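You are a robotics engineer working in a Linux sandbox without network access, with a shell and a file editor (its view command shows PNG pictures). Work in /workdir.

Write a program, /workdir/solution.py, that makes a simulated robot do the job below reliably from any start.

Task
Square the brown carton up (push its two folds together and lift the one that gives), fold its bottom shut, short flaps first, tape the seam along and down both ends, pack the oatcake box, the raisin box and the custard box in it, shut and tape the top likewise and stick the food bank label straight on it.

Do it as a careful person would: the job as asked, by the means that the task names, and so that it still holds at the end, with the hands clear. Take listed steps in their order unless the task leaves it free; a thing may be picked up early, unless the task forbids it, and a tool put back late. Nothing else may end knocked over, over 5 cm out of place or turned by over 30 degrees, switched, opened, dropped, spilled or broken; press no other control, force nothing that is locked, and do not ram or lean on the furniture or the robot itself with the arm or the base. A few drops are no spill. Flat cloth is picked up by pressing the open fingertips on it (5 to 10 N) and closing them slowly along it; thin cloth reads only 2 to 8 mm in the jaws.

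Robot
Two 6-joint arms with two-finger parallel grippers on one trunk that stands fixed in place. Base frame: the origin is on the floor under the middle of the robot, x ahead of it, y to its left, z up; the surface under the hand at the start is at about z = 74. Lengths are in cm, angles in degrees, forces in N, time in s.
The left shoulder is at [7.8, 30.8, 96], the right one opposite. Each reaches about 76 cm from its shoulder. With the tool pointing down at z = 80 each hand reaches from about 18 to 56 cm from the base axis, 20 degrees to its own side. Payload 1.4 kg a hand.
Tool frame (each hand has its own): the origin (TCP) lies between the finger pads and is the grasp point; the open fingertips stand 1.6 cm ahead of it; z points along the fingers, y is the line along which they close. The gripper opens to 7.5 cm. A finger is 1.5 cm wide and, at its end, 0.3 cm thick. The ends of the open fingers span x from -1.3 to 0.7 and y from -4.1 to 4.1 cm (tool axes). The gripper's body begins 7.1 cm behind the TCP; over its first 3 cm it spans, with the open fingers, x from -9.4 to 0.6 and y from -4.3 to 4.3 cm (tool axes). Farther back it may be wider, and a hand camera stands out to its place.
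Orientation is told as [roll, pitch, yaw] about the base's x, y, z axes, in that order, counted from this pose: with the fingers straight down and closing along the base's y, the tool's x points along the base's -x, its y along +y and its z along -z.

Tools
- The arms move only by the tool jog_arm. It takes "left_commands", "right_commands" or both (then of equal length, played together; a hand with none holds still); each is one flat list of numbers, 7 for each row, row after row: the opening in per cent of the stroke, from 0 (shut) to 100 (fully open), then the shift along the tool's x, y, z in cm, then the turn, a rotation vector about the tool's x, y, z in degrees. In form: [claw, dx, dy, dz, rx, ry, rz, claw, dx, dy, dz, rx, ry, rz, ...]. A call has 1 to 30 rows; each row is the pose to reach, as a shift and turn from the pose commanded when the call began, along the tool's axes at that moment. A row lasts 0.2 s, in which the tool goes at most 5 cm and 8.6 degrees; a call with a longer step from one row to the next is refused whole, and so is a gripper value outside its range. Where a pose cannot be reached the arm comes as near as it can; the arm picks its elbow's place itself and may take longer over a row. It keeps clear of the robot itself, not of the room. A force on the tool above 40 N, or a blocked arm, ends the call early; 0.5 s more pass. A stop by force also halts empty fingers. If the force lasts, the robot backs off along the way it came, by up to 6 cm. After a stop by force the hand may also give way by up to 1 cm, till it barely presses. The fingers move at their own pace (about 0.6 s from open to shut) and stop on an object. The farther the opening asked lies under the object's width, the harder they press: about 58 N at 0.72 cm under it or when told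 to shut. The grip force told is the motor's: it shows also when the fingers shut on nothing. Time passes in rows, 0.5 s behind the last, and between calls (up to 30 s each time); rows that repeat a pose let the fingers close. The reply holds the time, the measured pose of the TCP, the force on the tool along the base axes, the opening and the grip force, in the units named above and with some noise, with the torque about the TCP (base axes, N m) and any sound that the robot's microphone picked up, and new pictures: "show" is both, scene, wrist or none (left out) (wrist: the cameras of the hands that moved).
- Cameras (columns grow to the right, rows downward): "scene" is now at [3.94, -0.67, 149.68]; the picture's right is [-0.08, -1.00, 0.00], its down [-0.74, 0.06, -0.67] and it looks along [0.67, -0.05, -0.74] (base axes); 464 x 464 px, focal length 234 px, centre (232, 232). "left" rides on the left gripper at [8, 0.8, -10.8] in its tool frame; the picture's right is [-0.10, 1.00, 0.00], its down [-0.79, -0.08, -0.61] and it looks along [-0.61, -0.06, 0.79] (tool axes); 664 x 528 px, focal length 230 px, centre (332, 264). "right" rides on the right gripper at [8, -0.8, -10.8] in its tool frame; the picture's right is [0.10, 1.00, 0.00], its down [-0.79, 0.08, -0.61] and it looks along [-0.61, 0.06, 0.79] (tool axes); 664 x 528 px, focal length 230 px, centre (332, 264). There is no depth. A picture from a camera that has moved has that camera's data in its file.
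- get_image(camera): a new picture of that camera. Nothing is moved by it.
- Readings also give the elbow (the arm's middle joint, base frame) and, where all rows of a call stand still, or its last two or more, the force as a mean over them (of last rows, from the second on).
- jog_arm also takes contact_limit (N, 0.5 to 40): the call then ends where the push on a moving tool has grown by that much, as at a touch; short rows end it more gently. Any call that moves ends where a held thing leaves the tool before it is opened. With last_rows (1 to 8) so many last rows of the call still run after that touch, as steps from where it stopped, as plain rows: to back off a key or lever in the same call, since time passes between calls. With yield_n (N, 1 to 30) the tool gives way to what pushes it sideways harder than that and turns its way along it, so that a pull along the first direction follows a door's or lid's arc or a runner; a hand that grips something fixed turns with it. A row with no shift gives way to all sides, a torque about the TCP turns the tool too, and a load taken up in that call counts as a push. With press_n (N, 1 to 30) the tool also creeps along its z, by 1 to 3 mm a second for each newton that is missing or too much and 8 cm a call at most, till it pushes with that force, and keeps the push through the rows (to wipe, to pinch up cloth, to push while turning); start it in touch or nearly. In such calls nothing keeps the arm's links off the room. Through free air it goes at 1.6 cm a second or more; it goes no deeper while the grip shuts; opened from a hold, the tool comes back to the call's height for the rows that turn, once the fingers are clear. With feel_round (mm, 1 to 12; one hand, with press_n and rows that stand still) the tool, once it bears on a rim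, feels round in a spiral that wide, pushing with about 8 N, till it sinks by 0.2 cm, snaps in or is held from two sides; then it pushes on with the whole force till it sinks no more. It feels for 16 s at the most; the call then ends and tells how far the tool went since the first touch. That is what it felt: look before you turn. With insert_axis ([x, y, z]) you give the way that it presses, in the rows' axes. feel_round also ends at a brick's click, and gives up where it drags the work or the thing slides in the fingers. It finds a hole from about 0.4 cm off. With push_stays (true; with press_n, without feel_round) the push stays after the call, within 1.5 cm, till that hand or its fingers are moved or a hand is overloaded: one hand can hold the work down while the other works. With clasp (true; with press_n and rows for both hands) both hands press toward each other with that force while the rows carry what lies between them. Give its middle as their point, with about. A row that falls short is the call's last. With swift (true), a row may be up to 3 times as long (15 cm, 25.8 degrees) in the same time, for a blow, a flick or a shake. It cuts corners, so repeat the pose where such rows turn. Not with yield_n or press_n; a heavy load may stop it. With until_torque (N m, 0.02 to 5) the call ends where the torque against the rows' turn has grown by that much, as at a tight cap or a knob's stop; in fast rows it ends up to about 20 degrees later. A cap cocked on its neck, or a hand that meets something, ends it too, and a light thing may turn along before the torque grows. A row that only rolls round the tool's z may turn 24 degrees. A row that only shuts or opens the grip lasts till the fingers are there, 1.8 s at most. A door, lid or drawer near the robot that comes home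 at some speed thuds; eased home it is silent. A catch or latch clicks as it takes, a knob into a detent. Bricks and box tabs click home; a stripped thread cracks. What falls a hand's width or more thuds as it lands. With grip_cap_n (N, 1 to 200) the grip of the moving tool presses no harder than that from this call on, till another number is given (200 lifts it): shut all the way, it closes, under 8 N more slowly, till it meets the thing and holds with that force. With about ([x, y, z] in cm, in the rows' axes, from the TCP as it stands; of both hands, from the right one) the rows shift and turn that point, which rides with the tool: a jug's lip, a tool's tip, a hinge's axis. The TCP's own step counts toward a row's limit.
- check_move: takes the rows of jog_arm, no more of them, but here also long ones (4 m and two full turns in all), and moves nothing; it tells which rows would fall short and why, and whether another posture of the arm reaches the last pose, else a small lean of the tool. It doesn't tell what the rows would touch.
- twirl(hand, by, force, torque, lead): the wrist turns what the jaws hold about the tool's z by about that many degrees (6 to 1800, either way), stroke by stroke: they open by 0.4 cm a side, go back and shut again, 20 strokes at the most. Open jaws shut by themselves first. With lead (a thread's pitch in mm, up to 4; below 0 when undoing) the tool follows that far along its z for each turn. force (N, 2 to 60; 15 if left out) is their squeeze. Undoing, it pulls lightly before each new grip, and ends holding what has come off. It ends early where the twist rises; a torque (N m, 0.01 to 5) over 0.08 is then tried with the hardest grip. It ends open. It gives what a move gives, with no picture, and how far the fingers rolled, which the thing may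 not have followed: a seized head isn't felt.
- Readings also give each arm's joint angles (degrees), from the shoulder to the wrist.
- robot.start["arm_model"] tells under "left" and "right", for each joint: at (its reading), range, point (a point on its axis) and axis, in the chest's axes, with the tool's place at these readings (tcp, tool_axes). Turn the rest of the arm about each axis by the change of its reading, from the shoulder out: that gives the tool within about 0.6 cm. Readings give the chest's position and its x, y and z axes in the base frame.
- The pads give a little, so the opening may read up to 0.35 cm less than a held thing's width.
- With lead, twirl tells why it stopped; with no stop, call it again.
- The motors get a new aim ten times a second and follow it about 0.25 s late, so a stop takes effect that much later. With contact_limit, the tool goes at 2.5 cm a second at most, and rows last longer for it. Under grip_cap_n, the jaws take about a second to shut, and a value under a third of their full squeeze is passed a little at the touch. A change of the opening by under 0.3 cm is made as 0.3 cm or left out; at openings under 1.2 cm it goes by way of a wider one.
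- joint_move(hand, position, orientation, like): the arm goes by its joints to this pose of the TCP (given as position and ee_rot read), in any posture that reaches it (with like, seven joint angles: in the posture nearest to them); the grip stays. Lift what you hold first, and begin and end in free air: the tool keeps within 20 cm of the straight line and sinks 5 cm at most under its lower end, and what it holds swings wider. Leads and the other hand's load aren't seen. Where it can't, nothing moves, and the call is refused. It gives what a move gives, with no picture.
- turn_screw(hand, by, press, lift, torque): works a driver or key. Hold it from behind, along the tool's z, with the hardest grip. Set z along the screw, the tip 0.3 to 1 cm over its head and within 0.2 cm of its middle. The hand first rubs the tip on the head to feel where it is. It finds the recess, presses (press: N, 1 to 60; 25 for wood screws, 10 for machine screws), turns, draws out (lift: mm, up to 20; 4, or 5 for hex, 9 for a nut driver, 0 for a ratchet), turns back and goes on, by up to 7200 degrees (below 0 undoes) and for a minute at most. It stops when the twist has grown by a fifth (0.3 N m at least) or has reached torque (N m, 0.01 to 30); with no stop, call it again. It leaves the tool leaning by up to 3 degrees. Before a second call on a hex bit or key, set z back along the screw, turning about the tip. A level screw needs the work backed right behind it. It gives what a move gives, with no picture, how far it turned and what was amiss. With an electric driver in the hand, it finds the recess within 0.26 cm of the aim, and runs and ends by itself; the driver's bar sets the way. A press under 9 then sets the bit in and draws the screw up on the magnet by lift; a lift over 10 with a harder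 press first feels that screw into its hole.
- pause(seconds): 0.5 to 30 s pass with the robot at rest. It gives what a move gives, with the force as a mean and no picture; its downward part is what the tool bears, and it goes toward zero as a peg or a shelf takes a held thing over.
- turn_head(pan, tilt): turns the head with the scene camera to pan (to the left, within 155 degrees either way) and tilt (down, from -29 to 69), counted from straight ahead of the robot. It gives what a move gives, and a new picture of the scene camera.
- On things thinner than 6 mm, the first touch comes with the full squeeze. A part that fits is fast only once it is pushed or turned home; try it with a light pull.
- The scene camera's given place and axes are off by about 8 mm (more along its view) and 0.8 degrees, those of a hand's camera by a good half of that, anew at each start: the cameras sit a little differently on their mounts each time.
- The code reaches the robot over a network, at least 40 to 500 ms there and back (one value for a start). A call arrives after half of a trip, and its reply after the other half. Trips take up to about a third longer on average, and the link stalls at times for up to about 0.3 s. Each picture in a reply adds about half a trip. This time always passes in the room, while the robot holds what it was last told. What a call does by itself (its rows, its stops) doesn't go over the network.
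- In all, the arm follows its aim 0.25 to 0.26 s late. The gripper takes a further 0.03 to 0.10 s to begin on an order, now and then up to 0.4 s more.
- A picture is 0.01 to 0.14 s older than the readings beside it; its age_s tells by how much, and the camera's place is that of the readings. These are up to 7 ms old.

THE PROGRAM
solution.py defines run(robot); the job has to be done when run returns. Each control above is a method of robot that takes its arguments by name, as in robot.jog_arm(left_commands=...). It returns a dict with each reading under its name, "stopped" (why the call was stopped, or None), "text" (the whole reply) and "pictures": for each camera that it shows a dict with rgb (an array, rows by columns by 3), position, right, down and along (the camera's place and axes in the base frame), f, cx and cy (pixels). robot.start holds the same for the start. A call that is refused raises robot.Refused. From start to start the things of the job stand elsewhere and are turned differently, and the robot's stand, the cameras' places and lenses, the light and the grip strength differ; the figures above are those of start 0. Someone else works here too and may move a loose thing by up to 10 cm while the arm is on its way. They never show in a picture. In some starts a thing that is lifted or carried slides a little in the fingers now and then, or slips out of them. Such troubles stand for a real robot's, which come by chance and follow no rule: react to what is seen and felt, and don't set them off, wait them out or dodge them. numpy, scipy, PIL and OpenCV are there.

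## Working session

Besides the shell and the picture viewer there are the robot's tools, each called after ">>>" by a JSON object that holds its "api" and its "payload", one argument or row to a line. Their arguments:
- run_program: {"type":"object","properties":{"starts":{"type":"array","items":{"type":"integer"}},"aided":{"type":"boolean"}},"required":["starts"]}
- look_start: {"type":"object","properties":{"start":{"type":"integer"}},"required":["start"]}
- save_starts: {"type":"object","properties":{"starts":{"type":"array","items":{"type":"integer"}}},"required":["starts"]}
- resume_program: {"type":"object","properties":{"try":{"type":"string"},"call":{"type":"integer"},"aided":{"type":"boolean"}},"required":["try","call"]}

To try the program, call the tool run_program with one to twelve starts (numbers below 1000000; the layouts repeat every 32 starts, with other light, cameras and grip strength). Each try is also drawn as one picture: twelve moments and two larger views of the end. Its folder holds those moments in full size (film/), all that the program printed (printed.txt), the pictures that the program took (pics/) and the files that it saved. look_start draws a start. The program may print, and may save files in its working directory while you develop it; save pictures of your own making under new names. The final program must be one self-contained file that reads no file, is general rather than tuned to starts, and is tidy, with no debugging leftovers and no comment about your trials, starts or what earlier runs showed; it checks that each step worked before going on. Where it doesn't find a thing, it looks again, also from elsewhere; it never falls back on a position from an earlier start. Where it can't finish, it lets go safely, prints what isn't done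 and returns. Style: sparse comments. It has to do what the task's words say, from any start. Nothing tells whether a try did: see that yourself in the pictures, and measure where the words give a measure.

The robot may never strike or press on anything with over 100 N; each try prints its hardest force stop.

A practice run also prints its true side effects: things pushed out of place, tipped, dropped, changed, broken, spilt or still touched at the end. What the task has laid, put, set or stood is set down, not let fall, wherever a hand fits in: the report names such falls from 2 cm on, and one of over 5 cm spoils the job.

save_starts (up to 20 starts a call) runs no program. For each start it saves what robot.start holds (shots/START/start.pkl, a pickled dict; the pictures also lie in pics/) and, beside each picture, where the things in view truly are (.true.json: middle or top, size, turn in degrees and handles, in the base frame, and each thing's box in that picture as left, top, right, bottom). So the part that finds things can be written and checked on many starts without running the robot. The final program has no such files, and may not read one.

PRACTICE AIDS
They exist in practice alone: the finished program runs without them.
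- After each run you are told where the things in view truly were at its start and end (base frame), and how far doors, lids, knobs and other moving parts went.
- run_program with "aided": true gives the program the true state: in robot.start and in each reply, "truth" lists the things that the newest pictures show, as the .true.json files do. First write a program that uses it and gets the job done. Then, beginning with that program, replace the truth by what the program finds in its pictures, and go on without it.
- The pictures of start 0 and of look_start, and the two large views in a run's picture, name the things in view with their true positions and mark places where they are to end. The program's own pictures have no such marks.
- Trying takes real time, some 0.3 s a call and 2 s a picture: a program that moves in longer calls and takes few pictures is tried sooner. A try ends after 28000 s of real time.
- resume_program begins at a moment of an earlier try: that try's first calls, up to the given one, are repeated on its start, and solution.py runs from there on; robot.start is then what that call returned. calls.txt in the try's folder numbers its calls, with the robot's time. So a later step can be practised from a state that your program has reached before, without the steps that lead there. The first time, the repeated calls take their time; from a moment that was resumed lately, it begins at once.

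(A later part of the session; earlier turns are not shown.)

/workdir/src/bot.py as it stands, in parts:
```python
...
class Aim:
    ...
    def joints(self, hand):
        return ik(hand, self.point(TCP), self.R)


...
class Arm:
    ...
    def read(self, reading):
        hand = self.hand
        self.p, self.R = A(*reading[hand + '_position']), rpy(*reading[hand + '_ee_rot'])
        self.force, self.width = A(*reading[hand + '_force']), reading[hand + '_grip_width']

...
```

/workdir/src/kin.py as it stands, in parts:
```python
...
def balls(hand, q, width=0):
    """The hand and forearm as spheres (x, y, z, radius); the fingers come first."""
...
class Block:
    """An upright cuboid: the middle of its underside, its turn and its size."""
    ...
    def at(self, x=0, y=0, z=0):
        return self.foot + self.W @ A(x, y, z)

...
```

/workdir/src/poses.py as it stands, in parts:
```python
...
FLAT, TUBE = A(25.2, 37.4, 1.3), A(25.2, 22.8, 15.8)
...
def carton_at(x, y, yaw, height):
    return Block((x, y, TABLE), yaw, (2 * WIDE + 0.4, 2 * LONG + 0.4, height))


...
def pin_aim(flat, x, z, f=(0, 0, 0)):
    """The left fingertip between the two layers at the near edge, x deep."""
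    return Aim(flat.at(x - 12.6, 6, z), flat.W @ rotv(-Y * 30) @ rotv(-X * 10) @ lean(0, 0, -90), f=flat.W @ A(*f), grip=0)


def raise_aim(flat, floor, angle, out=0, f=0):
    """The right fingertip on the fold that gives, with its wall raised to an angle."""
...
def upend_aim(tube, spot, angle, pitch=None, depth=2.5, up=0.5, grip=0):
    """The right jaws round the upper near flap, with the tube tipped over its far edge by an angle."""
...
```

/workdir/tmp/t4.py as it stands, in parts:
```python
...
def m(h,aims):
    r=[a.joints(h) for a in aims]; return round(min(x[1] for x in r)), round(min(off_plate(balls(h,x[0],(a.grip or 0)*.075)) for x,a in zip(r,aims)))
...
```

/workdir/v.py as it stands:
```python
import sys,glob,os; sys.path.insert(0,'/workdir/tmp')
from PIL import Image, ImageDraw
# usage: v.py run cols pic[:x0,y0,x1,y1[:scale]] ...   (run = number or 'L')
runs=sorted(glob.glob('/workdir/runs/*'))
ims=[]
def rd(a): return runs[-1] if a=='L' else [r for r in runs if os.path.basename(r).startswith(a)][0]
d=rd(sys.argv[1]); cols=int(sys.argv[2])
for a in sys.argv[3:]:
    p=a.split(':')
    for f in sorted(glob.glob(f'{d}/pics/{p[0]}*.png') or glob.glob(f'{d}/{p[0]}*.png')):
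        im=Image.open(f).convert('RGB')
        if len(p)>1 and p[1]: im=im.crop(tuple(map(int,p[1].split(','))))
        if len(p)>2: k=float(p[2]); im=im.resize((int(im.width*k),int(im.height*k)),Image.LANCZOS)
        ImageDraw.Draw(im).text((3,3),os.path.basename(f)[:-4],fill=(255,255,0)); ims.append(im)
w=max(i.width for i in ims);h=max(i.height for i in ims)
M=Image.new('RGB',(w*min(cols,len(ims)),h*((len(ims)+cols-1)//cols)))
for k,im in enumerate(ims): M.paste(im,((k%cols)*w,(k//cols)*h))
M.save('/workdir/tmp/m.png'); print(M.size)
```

>>> {"api": "run_program", "payload": {
  "starts": [27],
  "aided": true
}}

```text
start 27: the program ran to its end; ended at 112 s after 61 calls; force stops 0; side effects: wj carton front bottom is still touched; wj carton right bottom is still touched; picture: runs/057_start27/film.png
truly, at the start (base frame, cm): brown carton middle [43.8, -4.0, 74.2], turned -91.0 degrees; oatcake box middle [36.5, 20.0, 76.0], turned -87.0 degrees; brown carton inside top [39.3, -3.9, 81.8], turned -91.0 degrees; raisin box middle [46.7, 25.9, 75.8], turned 72.0 degrees; custard box middle [58.1, 17.8, 76.1], turned 4.0 degrees; food bank label middle [69.0, 10.0, 81.5], turned -90.0 degrees; brown carton front bottom flap middle [34.9, -3.8, 74.2], turned to 0.0 degrees (shut 90.0, open 0.0); brown carton left bottom flap middle [35.3, -0.3, 74.8], turned to 0.0 degrees (shut 90.0, open 0.0); brown carton back bottom flap middle [34.7, -18.8, 75.1], turned to 0.0 degrees (shut 90.0, open 0.0); brown carton left wall middle [43.8, -0.4, 74.8], turned to 2.0 degrees (shut 90.0, open 0.0); brown carton back wall middle [43.6, -18.9, 75.1], turned to 178.0 degrees (shut 90.0, open 0.0); brown carton front top flap middle [52.6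, -4.1, 74.2], turned to 0.0 degrees (shut 90.0, open 0.0); brown carton left top flap middle [52.3, -0.5, 74.8], turned to 0.0 degrees (shut 90.0, open 0.0); brown carton back top flap middle [52.5, -19.1, 75.1], turned to 0.0 degrees (shut 90.0, open 0.0); red tape gun middle [53.4, -39.6, 76.9], turned 10.0 degrees
truly, at the end (base frame, cm): brown carton middle [45.3, 0.2, 74.2], turned -97.0 degrees; oatcake box middle [40.2, 38.4, 76.0], turned -90.0 degrees; brown carton inside top [40.8, 0.8, 81.9], turned -97.0 degrees; raisin box middle [31.3, 40.6, 75.8], turned 91.0 degrees; custard box middle [52.2, 42.5, 76.1], turned 1.0 degrees; food bank label middle [69.0, 10.0, 81.5], turned -90.0 degrees; brown carton front bottom flap middle [36.4, 1.3, 74.2], turned to -0.1 degrees (shut 90.0, open 0.0); brown carton left bottom flap middle [37.3, 4.8, 74.9], turned to 0.3 degrees (shut 90.0, open 0.0); brown carton right bottom flap middle [34.5, -17.1, 74.6], turned to 0.4 degrees (shut 90.0, open 0.0); brown carton back bottom flap middle [34.6, -13.6, 75.3], turned to -0.0 degrees (shut 90.0, open 0.0); brown carton left wall middle [45.7, 3.7, 74.9], turned to 2.7 degrees (shut 90.0, open 0.0); brown carton back wall middle [43.4, -14.7, 75.3], turned to 177.3 degrees (shut 90.0, open 0.0); brown carton front top flap middle [54.1, -0.9, 74.2], turned to 0.0 degrees (shut 90.0, open 0.0); brown carton left top flap middle [54.1, 2.7, 74.9], turned to 0.0 degrees (shut 90.0, open 0.0); brown carton back top flap middle [52.2, -15.7, 75.3], turned to 0.0 degrees (shut 90.0, open 0.0); red tape gun middle [53.4, -39.6, 76.9], turned 10.0 degrees
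truly, parts that move: brown carton front bottom flap turns from 90 (shut) to 0 (open) degrees: 0 at the start, -0.1 to 0 on the way, -0.1 at the end; brown carton left bottom flap turns from 90 (shut) to 0 (open) degrees: 0 at the start, 0 to 0.3 on the way, 0.3 at the end; brown carton back bottom flap turns from 90 (shut) to 0 (open) degrees: 0 at the start, 0 to 0 on the way, -0 at the end; brown carton left wall turns from 90 (shut) to 0 (open) degrees: 2 at the start, 2 to 2.7 on the way, 2.7 at the end; brown carton back wall turns from 90 (shut) to 0 (open) degrees: 178 at the start, 177.3 to 178 on the way, 177.3 at the end; brown carton front top flap turns from 90 (shut) to 0 (open) degrees: 0 at the start, 0 to 0 on the way, 0 at the end; brown carton left top flap turns from 90 (shut) to 0 (open) degrees: 0 at the start, 0 to 0 on the way, 0 at the end; brown carton back top flap turns from 90 (shut) to 0 (open) degrees: 0 at the start, 0 to 0 on the way, 0 at the end
begin 5.6
clear 71.0
lay 88.4
[pin t107] 0.25 Le[-0.4 0.2 -0.3] Re[0.1 0.1 0.3] lw=2
  ! t112 right hand out of reach, approached as far as the arm can: row 3 (row 3: the arm would meet the robot's body; short by 0.5 cm and 2.0 degrees)
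TROUBLE square an arm was stopped 111.7
```

```bash
cd /workdir; cat tmp/dryall.txt | tr '\n' ' ' | sed 's/ \([0-9]* end\)/\n\1/g; s/  */ /g' | cut -c1-200; cat > tmp/d1.py <<'EOF'
exec(open('tmp/t4.py').read().split('ROLLER=')[0])
np.set_printoptions(precision=1)
for flat in (Block((43.7,-11.5,74),-1,FLAT),Block((44.4,-7.3,74),-7,FLAT)):
    print([m('right',[raise_aim(flat,0.2,a,o)]) for a,o in ((0,2.5),(0,0),(20,0),(45,0),(90,0),(140,0))], raise_aim(flat,.2,0).joints('right')[0])
    tube=Block(flat.at(0,7.6),flat.yaw,TUBE); sp=carton_at(39,-1,0,1)
    print(m('right',[upend_aim(tube,sp,0,35,-3,grip=100)]),m('right',[upend_aim(tube,sp,0,grip=100)]),m('left',[pin_aim(flat,-1.8,0)]))
    q=raise_aim(flat,.2,0).joints('right')[0]; print(balls('right',q)[-11:])
EOF
python3 tmp/d1.py; python3 v.py L 2 film/10 film/11
```

```text
0 end flip 448.7 cpu 4 [40. -1.]
1 end flip 455.5 cpu 5 [43. -1.] drag ik l -55.9 upend ik r -24.7
2 end flip 451.3 cpu 9 [38. -1.] pin ik l 1.7 pin plate l -1.7 square plate l -1.7 upend ik r -16.9 upend plate r -0.1
3 end flip 455.5 cpu 5 [39. -1.] quarter_flip custard box l -0.7
4 end flip 454.1 cpu 5 [39. -1.] quarter_flip raisin box l -0.3
5 end flip 429.1 cpu 8 [39. -1.] upend ik r -4.4 quarter_flip custard box l -0.8
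6 end flip 436.7 cpu 9 [39. -1.] quarter_flip custard box l -0.8
7 end flip 453.9 cpu 4 [39. -1.]
8 end flip 461.5 cpu 9 [39. -1.] pin plate l -1.6 square plate l -1.6 upend ik r -1.1 upend plate r 0.5
9 end flip 446.2 cpu 6 [39. -1.]
10 end flip 452.5 cpu 10 [39. -1.] pin plate l -0.2
11 end flip 450.1 cpu 4 [39. -1.]
12 end flip 455.7 cpu 10 [39. -1.] pin plate l -0.2 upend ik r 1.3 quarter_flip oatcake box l -0.4
13 end flip 451.9 cpu 10 [39. -1.] pin plate l -0.2 upend ik r 1.3
14 end flip 449.1 cpu 10 [39. -1.] pin plate l -0.2 upend ik r 1.3
15 end flip 427.3 cpu 3 [41. -1.] 40, in run b = Job(robot); stages = STAGES File "/workdir/dry.py", line 50, in init def init(s,r): _i(s,r); JOB[:]=[s] ~~^^^^^ File "/workdir/solution.py", line 619, 
[(37, 2), (36, 2), (38, 3), (40, 5), (44, 17), (45, 18)] [-29.4  37.  133.2   9.6  38.3 -18.4]
(21, 3) (18, 6) (64, 2)
[[ 32.3 -40.3  83.4   3. ]
 [ 30.3 -43.7  86.5   3.2]
 [ 26.6 -39.   82.4   0.9]
 [ 23.4 -37.9  81.4   0.9]
 [ 20.3 -36.5  80.2   1.9]
 [ 36.  -46.9  86.6   3.8]
 [ 30.4 -43.7  94.    3.8]
 [ 21.6 -38.8 117.1   3.5]
 [ 24.2 -40.3 110.1   3.5]
 [ 26.4 -41.5 104.4   3.5]
 [ 28.6 -42.7  98.6   3.5]]
[(28, 0), (24, 1), (23, 1), (29, 4), (49, 17), (44, 19)] [-20.1  32.2 150.7 -21.5  40.9   5.3]
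(38, 5) (35, 6) (47, 3)
[[ 30.  -34.7  83.4   3. ]
 [ 27.8 -37.9  86.5   3.2]
 [ 24.5 -32.9  82.4   0.9]
 [ 21.5 -31.4  81.4   0.9]
 [ 18.6 -29.8  80.2   1.9]
 [ 33.6 -40.1  88.6   3.8]
 [ 25.6 -37.2  93.6   3.8]
 [ 21.1 -35.5 118.3   3.5]
 [ 22.4 -36.  110.9   3.5]
 [ 23.6 -36.4 104.7   3.5]
 [ 24.7 -36.8  98.5   3.5]]
(1280, 400)
```

View /workdir/tmp/m.png

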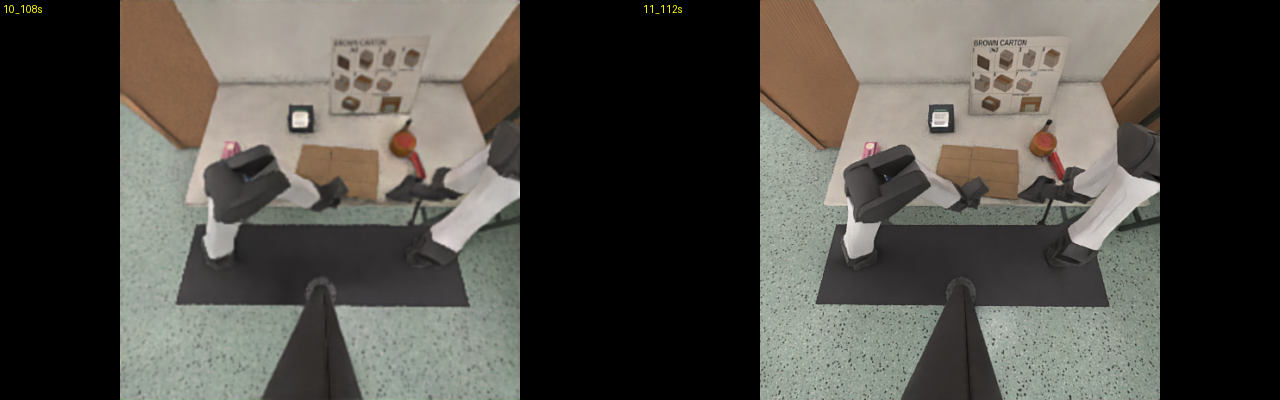

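```bash
cd /workdir && wc -l src/*.py && cat src/kin.py src/bot.py
```

```text
  210 src/bot.py
   48 src/core0.py
   64 src/dbg.py
   43 src/dev.py
   25 src/exp1.py
   35 src/exp10.py
   21 src/exp11.py
   20 src/exp12.py
   26 src/exp13.py
   25 src/exp14.py
   21 src/exp15.py
   42 src/exp16.py
   24 src/exp17.py
   20 src/exp18.py
   52 src/exp19.py
   24 src/exp2.py
   26 src/exp20.py
   24 src/exp21.py
   28 src/exp22.py
   16 src/exp23.py
   12 src/exp24.py
   15 src/exp25.py
   21 src/exp26.py
   12 src/exp27.py
   14 src/exp3.py
   30 src/exp4.py
   13 src/exp5.py
   14 src/exp6.py
   21 src/exp7.py
   28 src/exp8.py
   36 src/exp9.py
   54 src/fake.py
   28 src/gunlib.py
  524 src/job.py
  166 src/kin.py
   12 src/main.py
  138 src/poses.py
   11 src/tiplib.py
 1943 total
from itertools import product

import cv2
import numpy as np
from scipy.spatial.transform import Rotation as Rot

X, Y, Z = np.eye(3)
DOWN = np.diag([-1.0, 1.0, -1.0])


def A(*v):
    return np.array(v, float)


def norm(v):
    return float(np.linalg.norm(v))


def unit(v):
    return np.asarray(v, float) / norm(v)


def sin(a):
    return np.sin(np.radians(a))


def cos(a):
    return np.cos(np.radians(a))


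def wrap(a, period=360):
    return (a + period / 2) % period - period / 2


def heading(v):
    return float(np.degrees(np.arctan2(v[1], v[0])))


def rotv(v):
    return cv2.Rodrigues(np.radians(np.asarray(v, float)))[0]


def logr(R):
    return Rot.from_matrix(R).as_rotvec(degrees=True)


def rpy(r, p, y):
    return rotv(Z * y) @ rotv(Y * p) @ rotv(X * r) @ DOWN


def to_rpy(R):
    return Rot.from_matrix(R @ DOWN).as_euler('xyz', degrees=True)


def frame(z, x):
    z = unit(z)
    x = unit(x - z * np.dot(x, z))
    return np.column_stack([x, np.cross(z, x), z])


def lean(way, tilt, roll=0):
    """Fingers tilted from straight down toward a heading, then rolled."""
    return rotv(Z * way) @ rotv(-Y * tilt) @ rotv(Z * roll) @ DOWN


# ---------------------------------------------------------------- arm model

SIDE = {'left': 1, 'right': -1}
UPPER, FORE, BEND, WRIST, HAND, CRANK = 26.4, 25.22, 13.76, 7.4, 16.55, 4.45
LIMITS = np.array([[-148, 173], [-88, 118], [16, 175], [-88, 88], [2, 178], [-118, 118]], float)
STIFFNESS = A(80, 80, 80, 10, 10, 10)
FRICTION = A(0.33, 0.52, 0.55, 0.6, 0.52, 0.35)


def ik(hand, p, R):
    """Joint angles for a TCP pose, and their least distance from a limit."""
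    s, z = SIDE[hand], R[:, 2]
    w = p - CRANK * R[:, 0] - HAND * z - A(6, 30 * s, 96)
    az = np.arctan2(w[1], w[0])
    e, n = A(np.cos(az), np.sin(az), 0), A(-np.sin(az), np.cos(az), 0)
    side = np.arcsin(np.clip(z @ n, -1, 1))
    pitch = (np.arctan2(z @ e, z[2]) + 0.5) % (2 * np.pi) - 0.5
    r = np.hypot(w[0], w[1]) - 2 - WRIST * np.sin(pitch)
    v = w[2] - WRIST * np.cos(pitch)
    c = (r * r + v * v - UPPER ** 2 - FORE ** 2) / (2 * UPPER * FORE)
    elbow = np.arccos(np.clip(c, -1, 1))
    shoulder = np.arctan2(r, v) - np.arctan2(FORE * np.sin(elbow), UPPER + FORE * np.cos(elbow))
    x0 = np.cos(pitch) * e - np.sin(pitch) * Z
    roll = np.arctan2(R[:, 0] @ np.cross(z, x0), R[:, 0] @ x0)
    q = np.degrees([-s * az, shoulder, elbow, pitch - shoulder - elbow, s * side, -s * roll])
    q += [0, 0, BEND, -BEND, 90, 0]
    return q, min((q - LIMITS[:, 0]).min(), (LIMITS[:, 1] - q).min()) + min(0, (1 - c) * 200)


def chain(hand, q):
    """TCP pose, and a point and the axis of each joint."""
    s = SIDE[hand]
    e, n = A(cos(q[0]), -s * sin(q[0]), 0), A(s * sin(q[0]), cos(q[0]), 0)
    pitch, side, roll = q[1] + q[2] + q[3], s * (q[4] - 90), -s * q[5]
    p0 = A(6, 30 * s, 96)
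    p1 = p0 + 2 * e
    p2 = p1 + UPPER * (sin(q[1]) * e + cos(q[1]) * Z)
    p3 = p2 + FORE * (sin(q[1] + q[2] - BEND) * e + cos(q[1] + q[2] - BEND) * Z)
    d = sin(pitch) * e + cos(pitch) * Z
    p4 = p3 + WRIST * d
    z, x0 = cos(side) * d + sin(side) * n, cos(pitch) * e - sin(pitch) * Z
    x = cos(roll) * x0 + sin(roll) * np.cross(z, x0)
    R = np.column_stack([x, np.cross(z, x), z])
    return p4 + CRANK * x + HAND * z, R, np.array([p0, p1, p2, p3, p4, p4]), np.array([-s * Z, n, n, n, -s * x0, -s * z])


def fk(hand, q):
    return chain(hand, q)[:2]


def give(hand, q, point, force):
    """Degrees by which the joints must be aimed further to exert a force at a point."""
    points, axes = chain(hand, q)[2:]
    return np.degrees(np.cross(axes, point - points) @ force / 100 / STIFFNESS)



# ---------------------------------------------------------------- arm shape

PLATE = A(16, 87)
FINGER = np.array([[-0.3, 0.1, 1.0, 0.6], [-0.6, 0.3, -0.6, 0.9], [-0.6, 0.6, -2.6, 1.2], [-2.6, 0.6, -2.6, 1.1],
                   [-1, 1, -5, 1.7], [-4.2, 1, -5, 1.7]])
PALM = np.array([[x, y, -7.4, 1.6] for x in (-0.9, -4.4, -7.9) for y in (-2.8, 0, 2.8)]
                + [[-4.4, 0, -11.5, 3], [-4.4, 0, -16.5, 3.2], [1.5, 0, -12.2, 0.9], [5, 0, -12, 0.9], [8.5, 0, -11.6, 1.9]])


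def balls(hand, q, width=0):
    """The hand and forearm as spheres (x, y, z, radius); the fingers come first."""
    p, R, joints, axes = chain(hand, q)
    finger = FINGER + [0, width / 2, 0, 0]
    tool = np.vstack([finger, finger * [1, -1, 1, 1], PALM])
    arm = [[*(joints[4] + SIDE[hand] * axes[4] * 6.5), 3.8], [*joints[3], 3.8]]
    arm += [[*(joints[2] + (joints[3] - joints[2]) * t), 3.5] for t in (0, 0.3, 0.55, 0.8)]
    return np.vstack([np.column_stack([p + tool[:, :3] @ R.T, tool[:, 3]]), arm])


def off_plate(s):
    d = s[:, [0, 2]] - PLATE
    return (np.linalg.norm(np.maximum(d, 0), axis=1) + np.minimum(d.max(1), 0) - s[:, 3]).min()


def apart(a, b):
    return (np.linalg.norm(a[:, None, :3] - b[None, :, :3], axis=2) - a[:, None, 3] - b[None, :, 3]).min()


class Block:
    """An upright cuboid: the middle of its underside, its turn and its size."""

    def __init__(self, foot, yaw, size):
        self.foot, self.yaw, self.size, self.W = A(*foot), yaw, A(*size), rotv(Z * yaw)

    def at(self, x=0, y=0, z=0):
        return self.foot + self.W @ A(x, y, z)

    def corners(self):
        return np.array([self.at(*(self.size * (x, y, z))) for z in (0, 1)
                         for x, y in ((0.5, 0.5), (0.5, -0.5), (-0.5, -0.5), (-0.5, 0.5))])

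    def gap(self, s):
        d = np.abs((s[:, :3] - self.at(z=self.size[2] / 2)) @ self.W) - self.size / 2
        return (np.linalg.norm(np.maximum(d, 0), axis=1) + np.minimum(d.max(1), 0) - s[:, 3]).min()

# ---------------------------------------------------------------- motion

HANDS = ('left', 'right')
TCP, TIP = A(0, 0, 0), A(-0.1, 0, 1.6)
CLEAR = 3.0


class Trouble(Exception):
    pass


class Aim:
    """Where the tool point `at` is to be, the tool's axes, the force it exerts and the grip."""

    def __init__(self, p, R, at=TIP, f=(0, 0, 0), grip=None):
        self.p, self.R, self.at, self.f, self.grip = A(*p), R, A(*at), A(*f), grip

    def point(self, at):
        return self.p + self.R @ (at - self.at)

    def but(self, by=(0, 0, 0), **changes):
        aim = Aim(**{**vars(self), **changes})
        aim.p = aim.p + A(*by)
        return aim

    def joints(self, hand):
        return ik(hand, self.point(TCP), self.R)


REST = {hand: Aim((17, 47 * s, 101), lean(55 * s, 8), TCP) for hand, s in SIDE.items()}


class Arm:
    def __init__(self, hand, reading):
        self.hand, self.load, self.held = hand, None, None
        self.grip = 100 if reading[hand + '_grip_width'] > 7 else 0
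        self.read(reading)
        self.settle()

    def read(self, reading):
        hand = self.hand
        self.p, self.R = A(*reading[hand + '_position']), rpy(*reading[hand + '_ee_rot'])
        self.force, self.width = A(*reading[hand + '_force']), reading[hand + '_grip_width']

    def settle(self):
        self.sent = self.p, self.R
        self.aim = Aim(self.p, self.R, TCP, grip=self.grip)
        self.q, self.play, self.trim = self.aim.joints(self.hand)[0], np.zeros(6), np.zeros(6)

    def point(self, at=TIP):
        return self.p + self.R @ at

    def command(self, aim):
        """The pose to ask for, so that the soft joints come to rest at the aim."""
        q = aim.joints(self.hand)[0]
        self.play = np.clip(self.play + (q - self.q) / 0.12, -1, 1)
        self.trim = self.trim * np.exp(-norm(q - self.q) / 40)
        self.q, self.aim, self.grip = q, aim, aim.grip
        ask = q + self.play * FRICTION + self.trim + give(self.hand, q, aim.p, aim.f)
        if self.load:
            ask += give(self.hand, q, aim.point(self.load[1]), self.load[0] * Z)
        return fk(self.hand, np.clip(ask, LIMITS[:, 0] + 0.7, LIMITS[:, 1] - 0.7))


def between(hand, a, b, t, swing):
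    f = a.f + (b.f - a.f) * t
    if swing:
        qa, qb = a.joints(hand)[0], b.joints(hand)[0]
        p, R = fk(hand, qa + (qb - qa) * t)
        return Aim(p + R @ b.at, R, b.at, f, b.grip)
    start = a.point(b.at)
    return Aim(start + (b.p - start) * t, a.R @ rotv(logr(a.R.T @ b.R) * t), b.at, f, b.grip)


def span(a, b, step, turn):
    return max(norm(b[0] - a[0]) / step, norm(logr(a[1].T @ b[1])) / turn)


class Body:
    def __init__(self, robot):
        self.robot, self.last = robot, robot.start
        self.arm = {hand: Arm(hand, robot.start) for hand in HANDS}
        self.left, self.right = self.arm['left'], self.arm['right']

    def blocks(self):
        return [Block((60, 0, 64), 0, (90, 200, 10))]

    def take(self, reply):
        self.last = reply
        for arm in self.arm.values():
            arm.read(reply)
        return reply

    def move(self, left=None, right=None, step=4.0, turn=7.5, hold=0, swing=False, **options):
        """Runs the hands through their aims together; False if the robot stopped short."""
        ways = {h: list(w) if isinstance(w, (list, tuple)) else [w]
                for h, w in zip(HANDS, (left, right)) if w is not None}
        rows = {h: [] for h in ways}
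        for k in range(max(map(len, ways.values()))):
            legs, count = {}, 1
            for h, way in ways.items():
                a, b = self.arm[h].aim, way[min(k, len(way) - 1)]
                b = b.but(grip=a.grip) if b.grip is None else b
                poses = [between(h, a, b, t, swing) for t in np.linspace(0, 1, 5 if swing else 2)]
                poses = [(m.point(TCP), m.R) for m in poses]
                length = sum(span(p, q, step, turn) for p, q in zip(poses, poses[1:]))
                legs[h], count = (a, b), max(count, int(np.ceil(max(length, norm(b.f - a.f) / 2.5))))
            for i in range(1, count + 1):
                for h, (a, b) in legs.items():
                    rows[h].append((*self.arm[h].command(between(h, a, b, i / count, swing)), b.grip))
        return self.play({h: r + r[-1:] * hold for h, r in rows.items()}, **options)

    def play(self, rows, **options):
        queue, at = [], {h: self.arm[h].sent for h in rows}
        for row in zip(*rows.values()):
            row = dict(zip(rows, row))
            count = int(max(span(at[h], row[h], 4.9, 8.4) for h in row)) + 1
            for t in np.arange(1, count + 1) / count:
                queue.append({h: (at[h][0] + (p - at[h][0]) * t, at[h][1] @ rotv(logr(at[h][1].T @ R) * t), grip)
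                              for h, (p, R, grip) in row.items()})
            at = row
        for i in range(0, len(queue), 30):
            part, commands = queue[i:i + 30], {}
            for h in rows:
                p, R = self.arm[h].sent
                commands[h + '_commands'] = [float(v) for row in part for v in
                                             (row[h][2], *(R.T @ (row[h][0] - p)), *logr(R.T @ row[h][1]))]
                self.arm[h].sent = part[-1][h][:2]
            reply = self.take(self.robot.jog_arm(**commands, **options))
            if reply['stopped'] or 'out of reach' in reply['text']:
                for h in HANDS if reply['stopped'] else rows:
                    self.arm[h].settle()
                return False
        return True

    def steady(self, *hands, within=0.15, tries=3):
        """Trims the joints of hands in free air until the readings meet the aims."""
        for _ in range(tries):
            rows = {}
            for h in hands:
                arm = self.arm[h]
                if norm(arm.point(arm.aim.at) - arm.aim.p) > within:
                    error = arm.q - ik(h, arm.p, arm.R)[0]
                    off = np.abs(error) > 0.1
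                    arm.trim = arm.trim + np.where(off & (arm.play * error > 0), np.clip(error, -3, 3), 0)
                    arm.play = np.where(off, np.sign(error), arm.play)
                    rows[h] = [(*arm.command(arm.aim), arm.grip)]
            if not rows or not self.play(rows):
                break


    def shape(self, hand, q):
        arm = self.arm[hand]
        s = balls(hand, q, arm.grip * 0.075)
        if arm.held is None:
            return s
        p, R = fk(hand, q)
        return np.vstack([s, np.column_stack([p + arm.held[:, :3] @ R.T, arm.held[:, 3]])])

    def leeway(self, q, hands):
        s = {h: self.shape(h, q[h]) for h in HANDS}
        moving = np.vstack([s[h] for h in hands])
        return min(apart(*s.values()) - 1, off_plate(moving) + 1, *(b.gap(moving) for b in self.blocks()))

    def routes(self, start, goal):
        def raised(q, by, hands):
            return {h: q[h] + A(0, -by, 0, 0, 0, 0) * (h in hands) for h in HANDS}

        both = [h for h in HANDS if goal[h] is not start[h]]
        rest = {h: REST[h].joints(h)[0] if h in both else start[h] for h in HANDS}
        stops = [[]] + [[{**start, h: goal[h]}] for h in both if len(both) == 2] + [[rest], [rest, {**goal, 'left': rest['left']}]]
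        for middle in stops:
            for up, down in ((0, 0), (0, 10), (10, 0), (10, 10), (10, 22), (22, 10), (22, 22), (35, 35)):
                way = [start, *middle, goal]
                path = [start]
                for a, b in zip(way, way[1:]):
                    hands = [h for h in HANDS if a[h] is not b[h]]
                    path += [raised(a, up, hands)] * (up > 0) + [raised(b, down, hands)] * (down > 0) + [b]
                yield path

    def travel(self, left=None, right=None, **options):
        """Swings the hands to their aims on a way that keeps clear of everything known."""
        aims = {h: aim for h, aim in zip(HANDS, (left, right)) if aim is not None}
        start = {h: self.arm[h].q for h in HANDS}
        goal = {**start, **{h: aim.joints(h)[0] for h, aim in aims.items()}}
        ends = [(q, min(self.leeway(q, aims), CLEAR) - 0.4) for q in (start, goal)]
        best = -np.inf, None
        for path in self.routes(start, goal):
            worst = 0
            for a, b in zip(path, path[1:]):
                count = int(max(np.abs(a[h] - b[h]).max() for h in aims) / 4) + 2
                for t in np.arange(1, count + 1) / count:
                    q = {h: a[h] + (b[h] - a[h]) * t for h in HANDS}
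                    need = min(CLEAR, *(gap + 0.04 * max(norm(q[h] - end[h]) for h in aims) for end, gap in ends))
                    worst = min(worst, self.leeway(q, aims) - need)
                    if worst < best[0]:
                        break
            if worst > best[0]:
                best = worst, path
            if worst == 0:
                break
        if best[0] < -2:
            raise Trouble('no free way for the arms')
        ways = {h: [Aim(*fk(h, q[h]), TCP) for q in best[1][1:-1]] + [aim] for h, aim in aims.items()}
        if not self.move(**ways, swing=True, **options):
            raise Trouble('an arm was stopped on its way')

    def rest(self, *hands):
        self.travel(**{h: REST[h] for h in hands or HANDS})
```

```bash
cd /workdir && cat src/poses.py
```

```text
# ---------------------------------------------------------------- the things, and the hands' poses on them

TABLE = 74.0
LONG, WIDE, WALL, FLAP = 11.2, 7.7, 10.1, 7.5
FLAT, TUBE = A(25.2, 37.4, 1.3), A(25.2, 22.8, 15.8)
UPTURNED, UPRIGHT = 17.7, 10.6
BOXES = {'oatcake box': A(13, 5.6, 4), 'raisin box': A(10, 5.4, 3.6), 'custard box': A(11, 5.5, 4.2)}
LABEL, FEEDER = A(11.4, 7.6, 7.5), A(11.8, 12, 7.5)
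GUN_GRIP = frame(A(cos(60), 0, -sin(60)), A(1, 0, 1))
GUN_BALLS = np.array([[-4, 0, 0, 2.4], [3, 0, 0, 2.4], [12, 1, 0, 5.6], [17, -4, 0, 3.5], [22.5, -7.3, 0, 2]])


def carton_at(x, y, yaw, height):
    return Block((x, y, TABLE), yaw, (2 * WIDE + 0.4, 2 * LONG + 0.4, height))


def eased(hand, aim):
    """The aim with the tool leant outward just as far as the arm needs."""
    axis = unit(np.cross(aim.p - A(6, 30 * SIDE[hand], 0), Z))
    leant = (aim.but(R=rotv(axis * tilt) @ aim.R) for tilt in range(0, 46, 3))
    return next((a for a in leant if a.joints(hand)[1] > 3), aim)


def box_aim(box, grasp, up=0, grip=None):
    """grasp: how far the jaws sit from the middle, and their pitch, side lean and turn on the box."""
    shift, pitch, side, turn = grasp
    W = box.W @ rotv(Z * turn)
    R = W @ rpy(side, pitch, 0)
    tcp = W @ A(shift, 0, box.size[2] - 0.7 - abs(side) / 40)
    return Aim(box.at(z=up), R, -R.T @ tcp, grip=grip)


def drag_aim(flat, hand, z, f=(0, 0, 0)):
    return Aim(flat.at(-2, 14 * SIDE[hand], z), lean(-40, 25) if hand == 'left' else lean(15, 15), f=f, grip=0)


def pin_aim(flat, x, z, f=(0, 0, 0)):
    """The left fingertip between the two layers at the near edge, x deep."""
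    return Aim(flat.at(x - 12.6, 6, z), flat.W @ rotv(-Y * 30) @ rotv(-X * 10) @ lean(0, 0, -90), f=flat.W @ A(*f), grip=0)


def raise_aim(flat, floor, angle, out=0, f=0):
    """The right fingertip on the fold that gives, with its wall raised to an angle."""
    up, r = np.interp(angle, [0, 20, 60, 90], [0, 0.8, 1.6, 0]), np.interp(angle, [60, 90], [15, 13.4])
    inward = A(0, sin(angle), cos(angle))
    p = A(np.interp(angle, [45, 100], [-10, 0]), -3.75 - r * cos(angle), floor + r * sin(angle))
    p -= inward * (0.35 + out) if angle > 60 else Y * out
    R = rotv(X * np.interp(angle, [0, 30, 80, 140], [48, 45, 25, 20])) @ lean(0, np.interp(angle, [30, 100], [22, 5]))
    return Aim(flat.at(*p), flat.W @ R, TIP + A(0, 0.35 * up, -up), flat.W @ (Y if angle < 90 else inward) * f, 0)


def upend_aim(tube, spot, angle, pitch=None, depth=2.5, up=0.5, grip=0):
    """The right jaws round the upper near flap, with the tube tipped over its far edge by an angle."""
    k = np.interp(angle, [15, 80], [0, 1])
    W, pitch = rotv(Z * (tube.yaw * (1 - k) + spot.yaw * k)), pitch or max(angle, 20)
    edge = tube.at(12.6) * (1 - k) + spot.at(-WIDE) * k
    R = rotv(Y * pitch) @ frame(A(cos(30), sin(30), 0), A(sin(30), -cos(30), 0))
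    return Aim(edge + W @ rotv(Y * angle) @ A(depth - 25.2, 0, 15.4) + Z * up, W @ R, TCP, grip=grip)


def short_aim(carton, hinge, hand, angle, out=0, f=0):
    s = SIDE[hand]
    outward = A(0, s * cos(angle), sin(angle))
    p = A(0, s * (LONG - 5.5 * sin(angle)), hinge - 0.4 + 5.5 * cos(angle)) + outward * (0.3 + out)
    R = lean(-s * 90, np.interp(angle, [0, 90, 135, 160], [50, 40, 22, 12]))
    return Aim(carton.at(*p), carton.W @ R, TIP + X * 0.5 * (angle < 60), -carton.W @ outward * f, 0)


def long_normal(carton, hand, angle):
    return carton.W @ A(-SIDE[hand] * cos(angle), 0, sin(angle))


def long_aim(carton, hinge, hand, angle, out=0, f=0):
    near, outward = hand == 'left', long_normal(carton, hand, angle)
    p = carton.at(-SIDE[hand] * (WIDE - 6.2 * sin(angle)), 1 if near else -3, hinge + 6.2 * cos(angle)) + outward * (0.5 + out)
    return Aim(p, carton.W @ (lean(0, 54) if near else lean(91, 57)), f=-outward * f, grip=100 * near)


def hold_aim(carton, hinge, z, f=0):
    return Aim(carton.at(0, 6.5, hinge + z), carton.W @ lean(-90, 50), f=-Z * f, grip=80)


def gun_aim(gun, up=0, grip=70):
    return Aim(gun.at(2, 0, 2.9 + up), gun.W @ GUN_GRIP, TCP, grip=grip)


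def roller_aim(carton, hinge, roller, y, z, fy=0, fz=0):
    R = rotv(-X * 8) @ np.column_stack([-Z, -Y, -X]) @ rotv(-Z * 7) @ GUN_GRIP
    return Aim(carton.at(0, y, hinge + z), carton.W @ R, roller, carton.W @ A(0, fy, fz), 0)


def clasp_aim(centre, way, reach, hand, out=0, f=0, lift=0):
    """A shut fingertip on the wall whose normal heads `way` (the left hand's), or on the one opposite."""
    outward = SIDE[hand] * A(cos(way), sin(way), 0)
    return Aim(centre + outward * (reach + 0.4 + out), lean(-SIDE[hand] * 74, 40), TIP, -outward * f + Z * lift, 0)


def flip_aim(centre, yaw, hand, pitch, out=0, f=0, lift=0):
    """Both open fingertips on an end wall; the pitch turns them round the carton's length."""
    s, W, d = SIDE[hand], rotv(Z * yaw), A(sin(pitch), 0, cos(pitch))
    R = frame(-s * Y * cos(26) + d * sin(26), -d)
    return Aim(centre + W @ Y * s * (LONG + 0.3 + out), W @ R, f=-W @ Y * s * f + Z * lift, grip=90)


def label_aim(label, hand, depth, up=0, grip=40, tilt=68):
    return Aim(label.at(depth - 5.7, 0, 7.5 + up), label.W @ lean(0, tilt, 90 * SIDE[hand]), grip=grip)


def stick_aim(carton, hand, back, up, grip=0):
    s = SIDE[hand]
    return Aim(carton.at(0, s * (4 + back), UPRIGHT + 0.2 + up), carton.W @ lean(-90 * s, 55, 90 * s), grip=grip)


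def rub_aim(carton, hand, x, y, up, f=0):
    s = SIDE[hand]
    return Aim(carton.at(x, s * y, UPRIGHT + 0.2 + up), carton.W @ lean(-90 * s, 40), f=-Z * f, grip=0)


def outline(block, step=2.0):
    """Points round a block's lower edge, as spheres of no size."""
    c = block.corners()[:4] + Z
    points = np.vstack([np.linspace(a, b, int(norm(b - a) / step) + 2) for a, b in zip(c, np.roll(c, 1, 0))])
    return np.column_stack([points, np.zeros(len(points))])


def blend(a, b, t):
    return Block(a.foot + (b.foot - a.foot) * t, a.yaw + (b.yaw - a.yaw) * t, a.size)


def gun_bounds(gun):
    return Block(gun.at(9, -1), gun.yaw, (30, 14, 5.8))


def turned_gun(gun, by):
    middle = gun.at(9.5)
    return Block(middle - rotv(Z * (gun.yaw + by)) @ X * 9.5, gun.yaw + by, gun.size)
```

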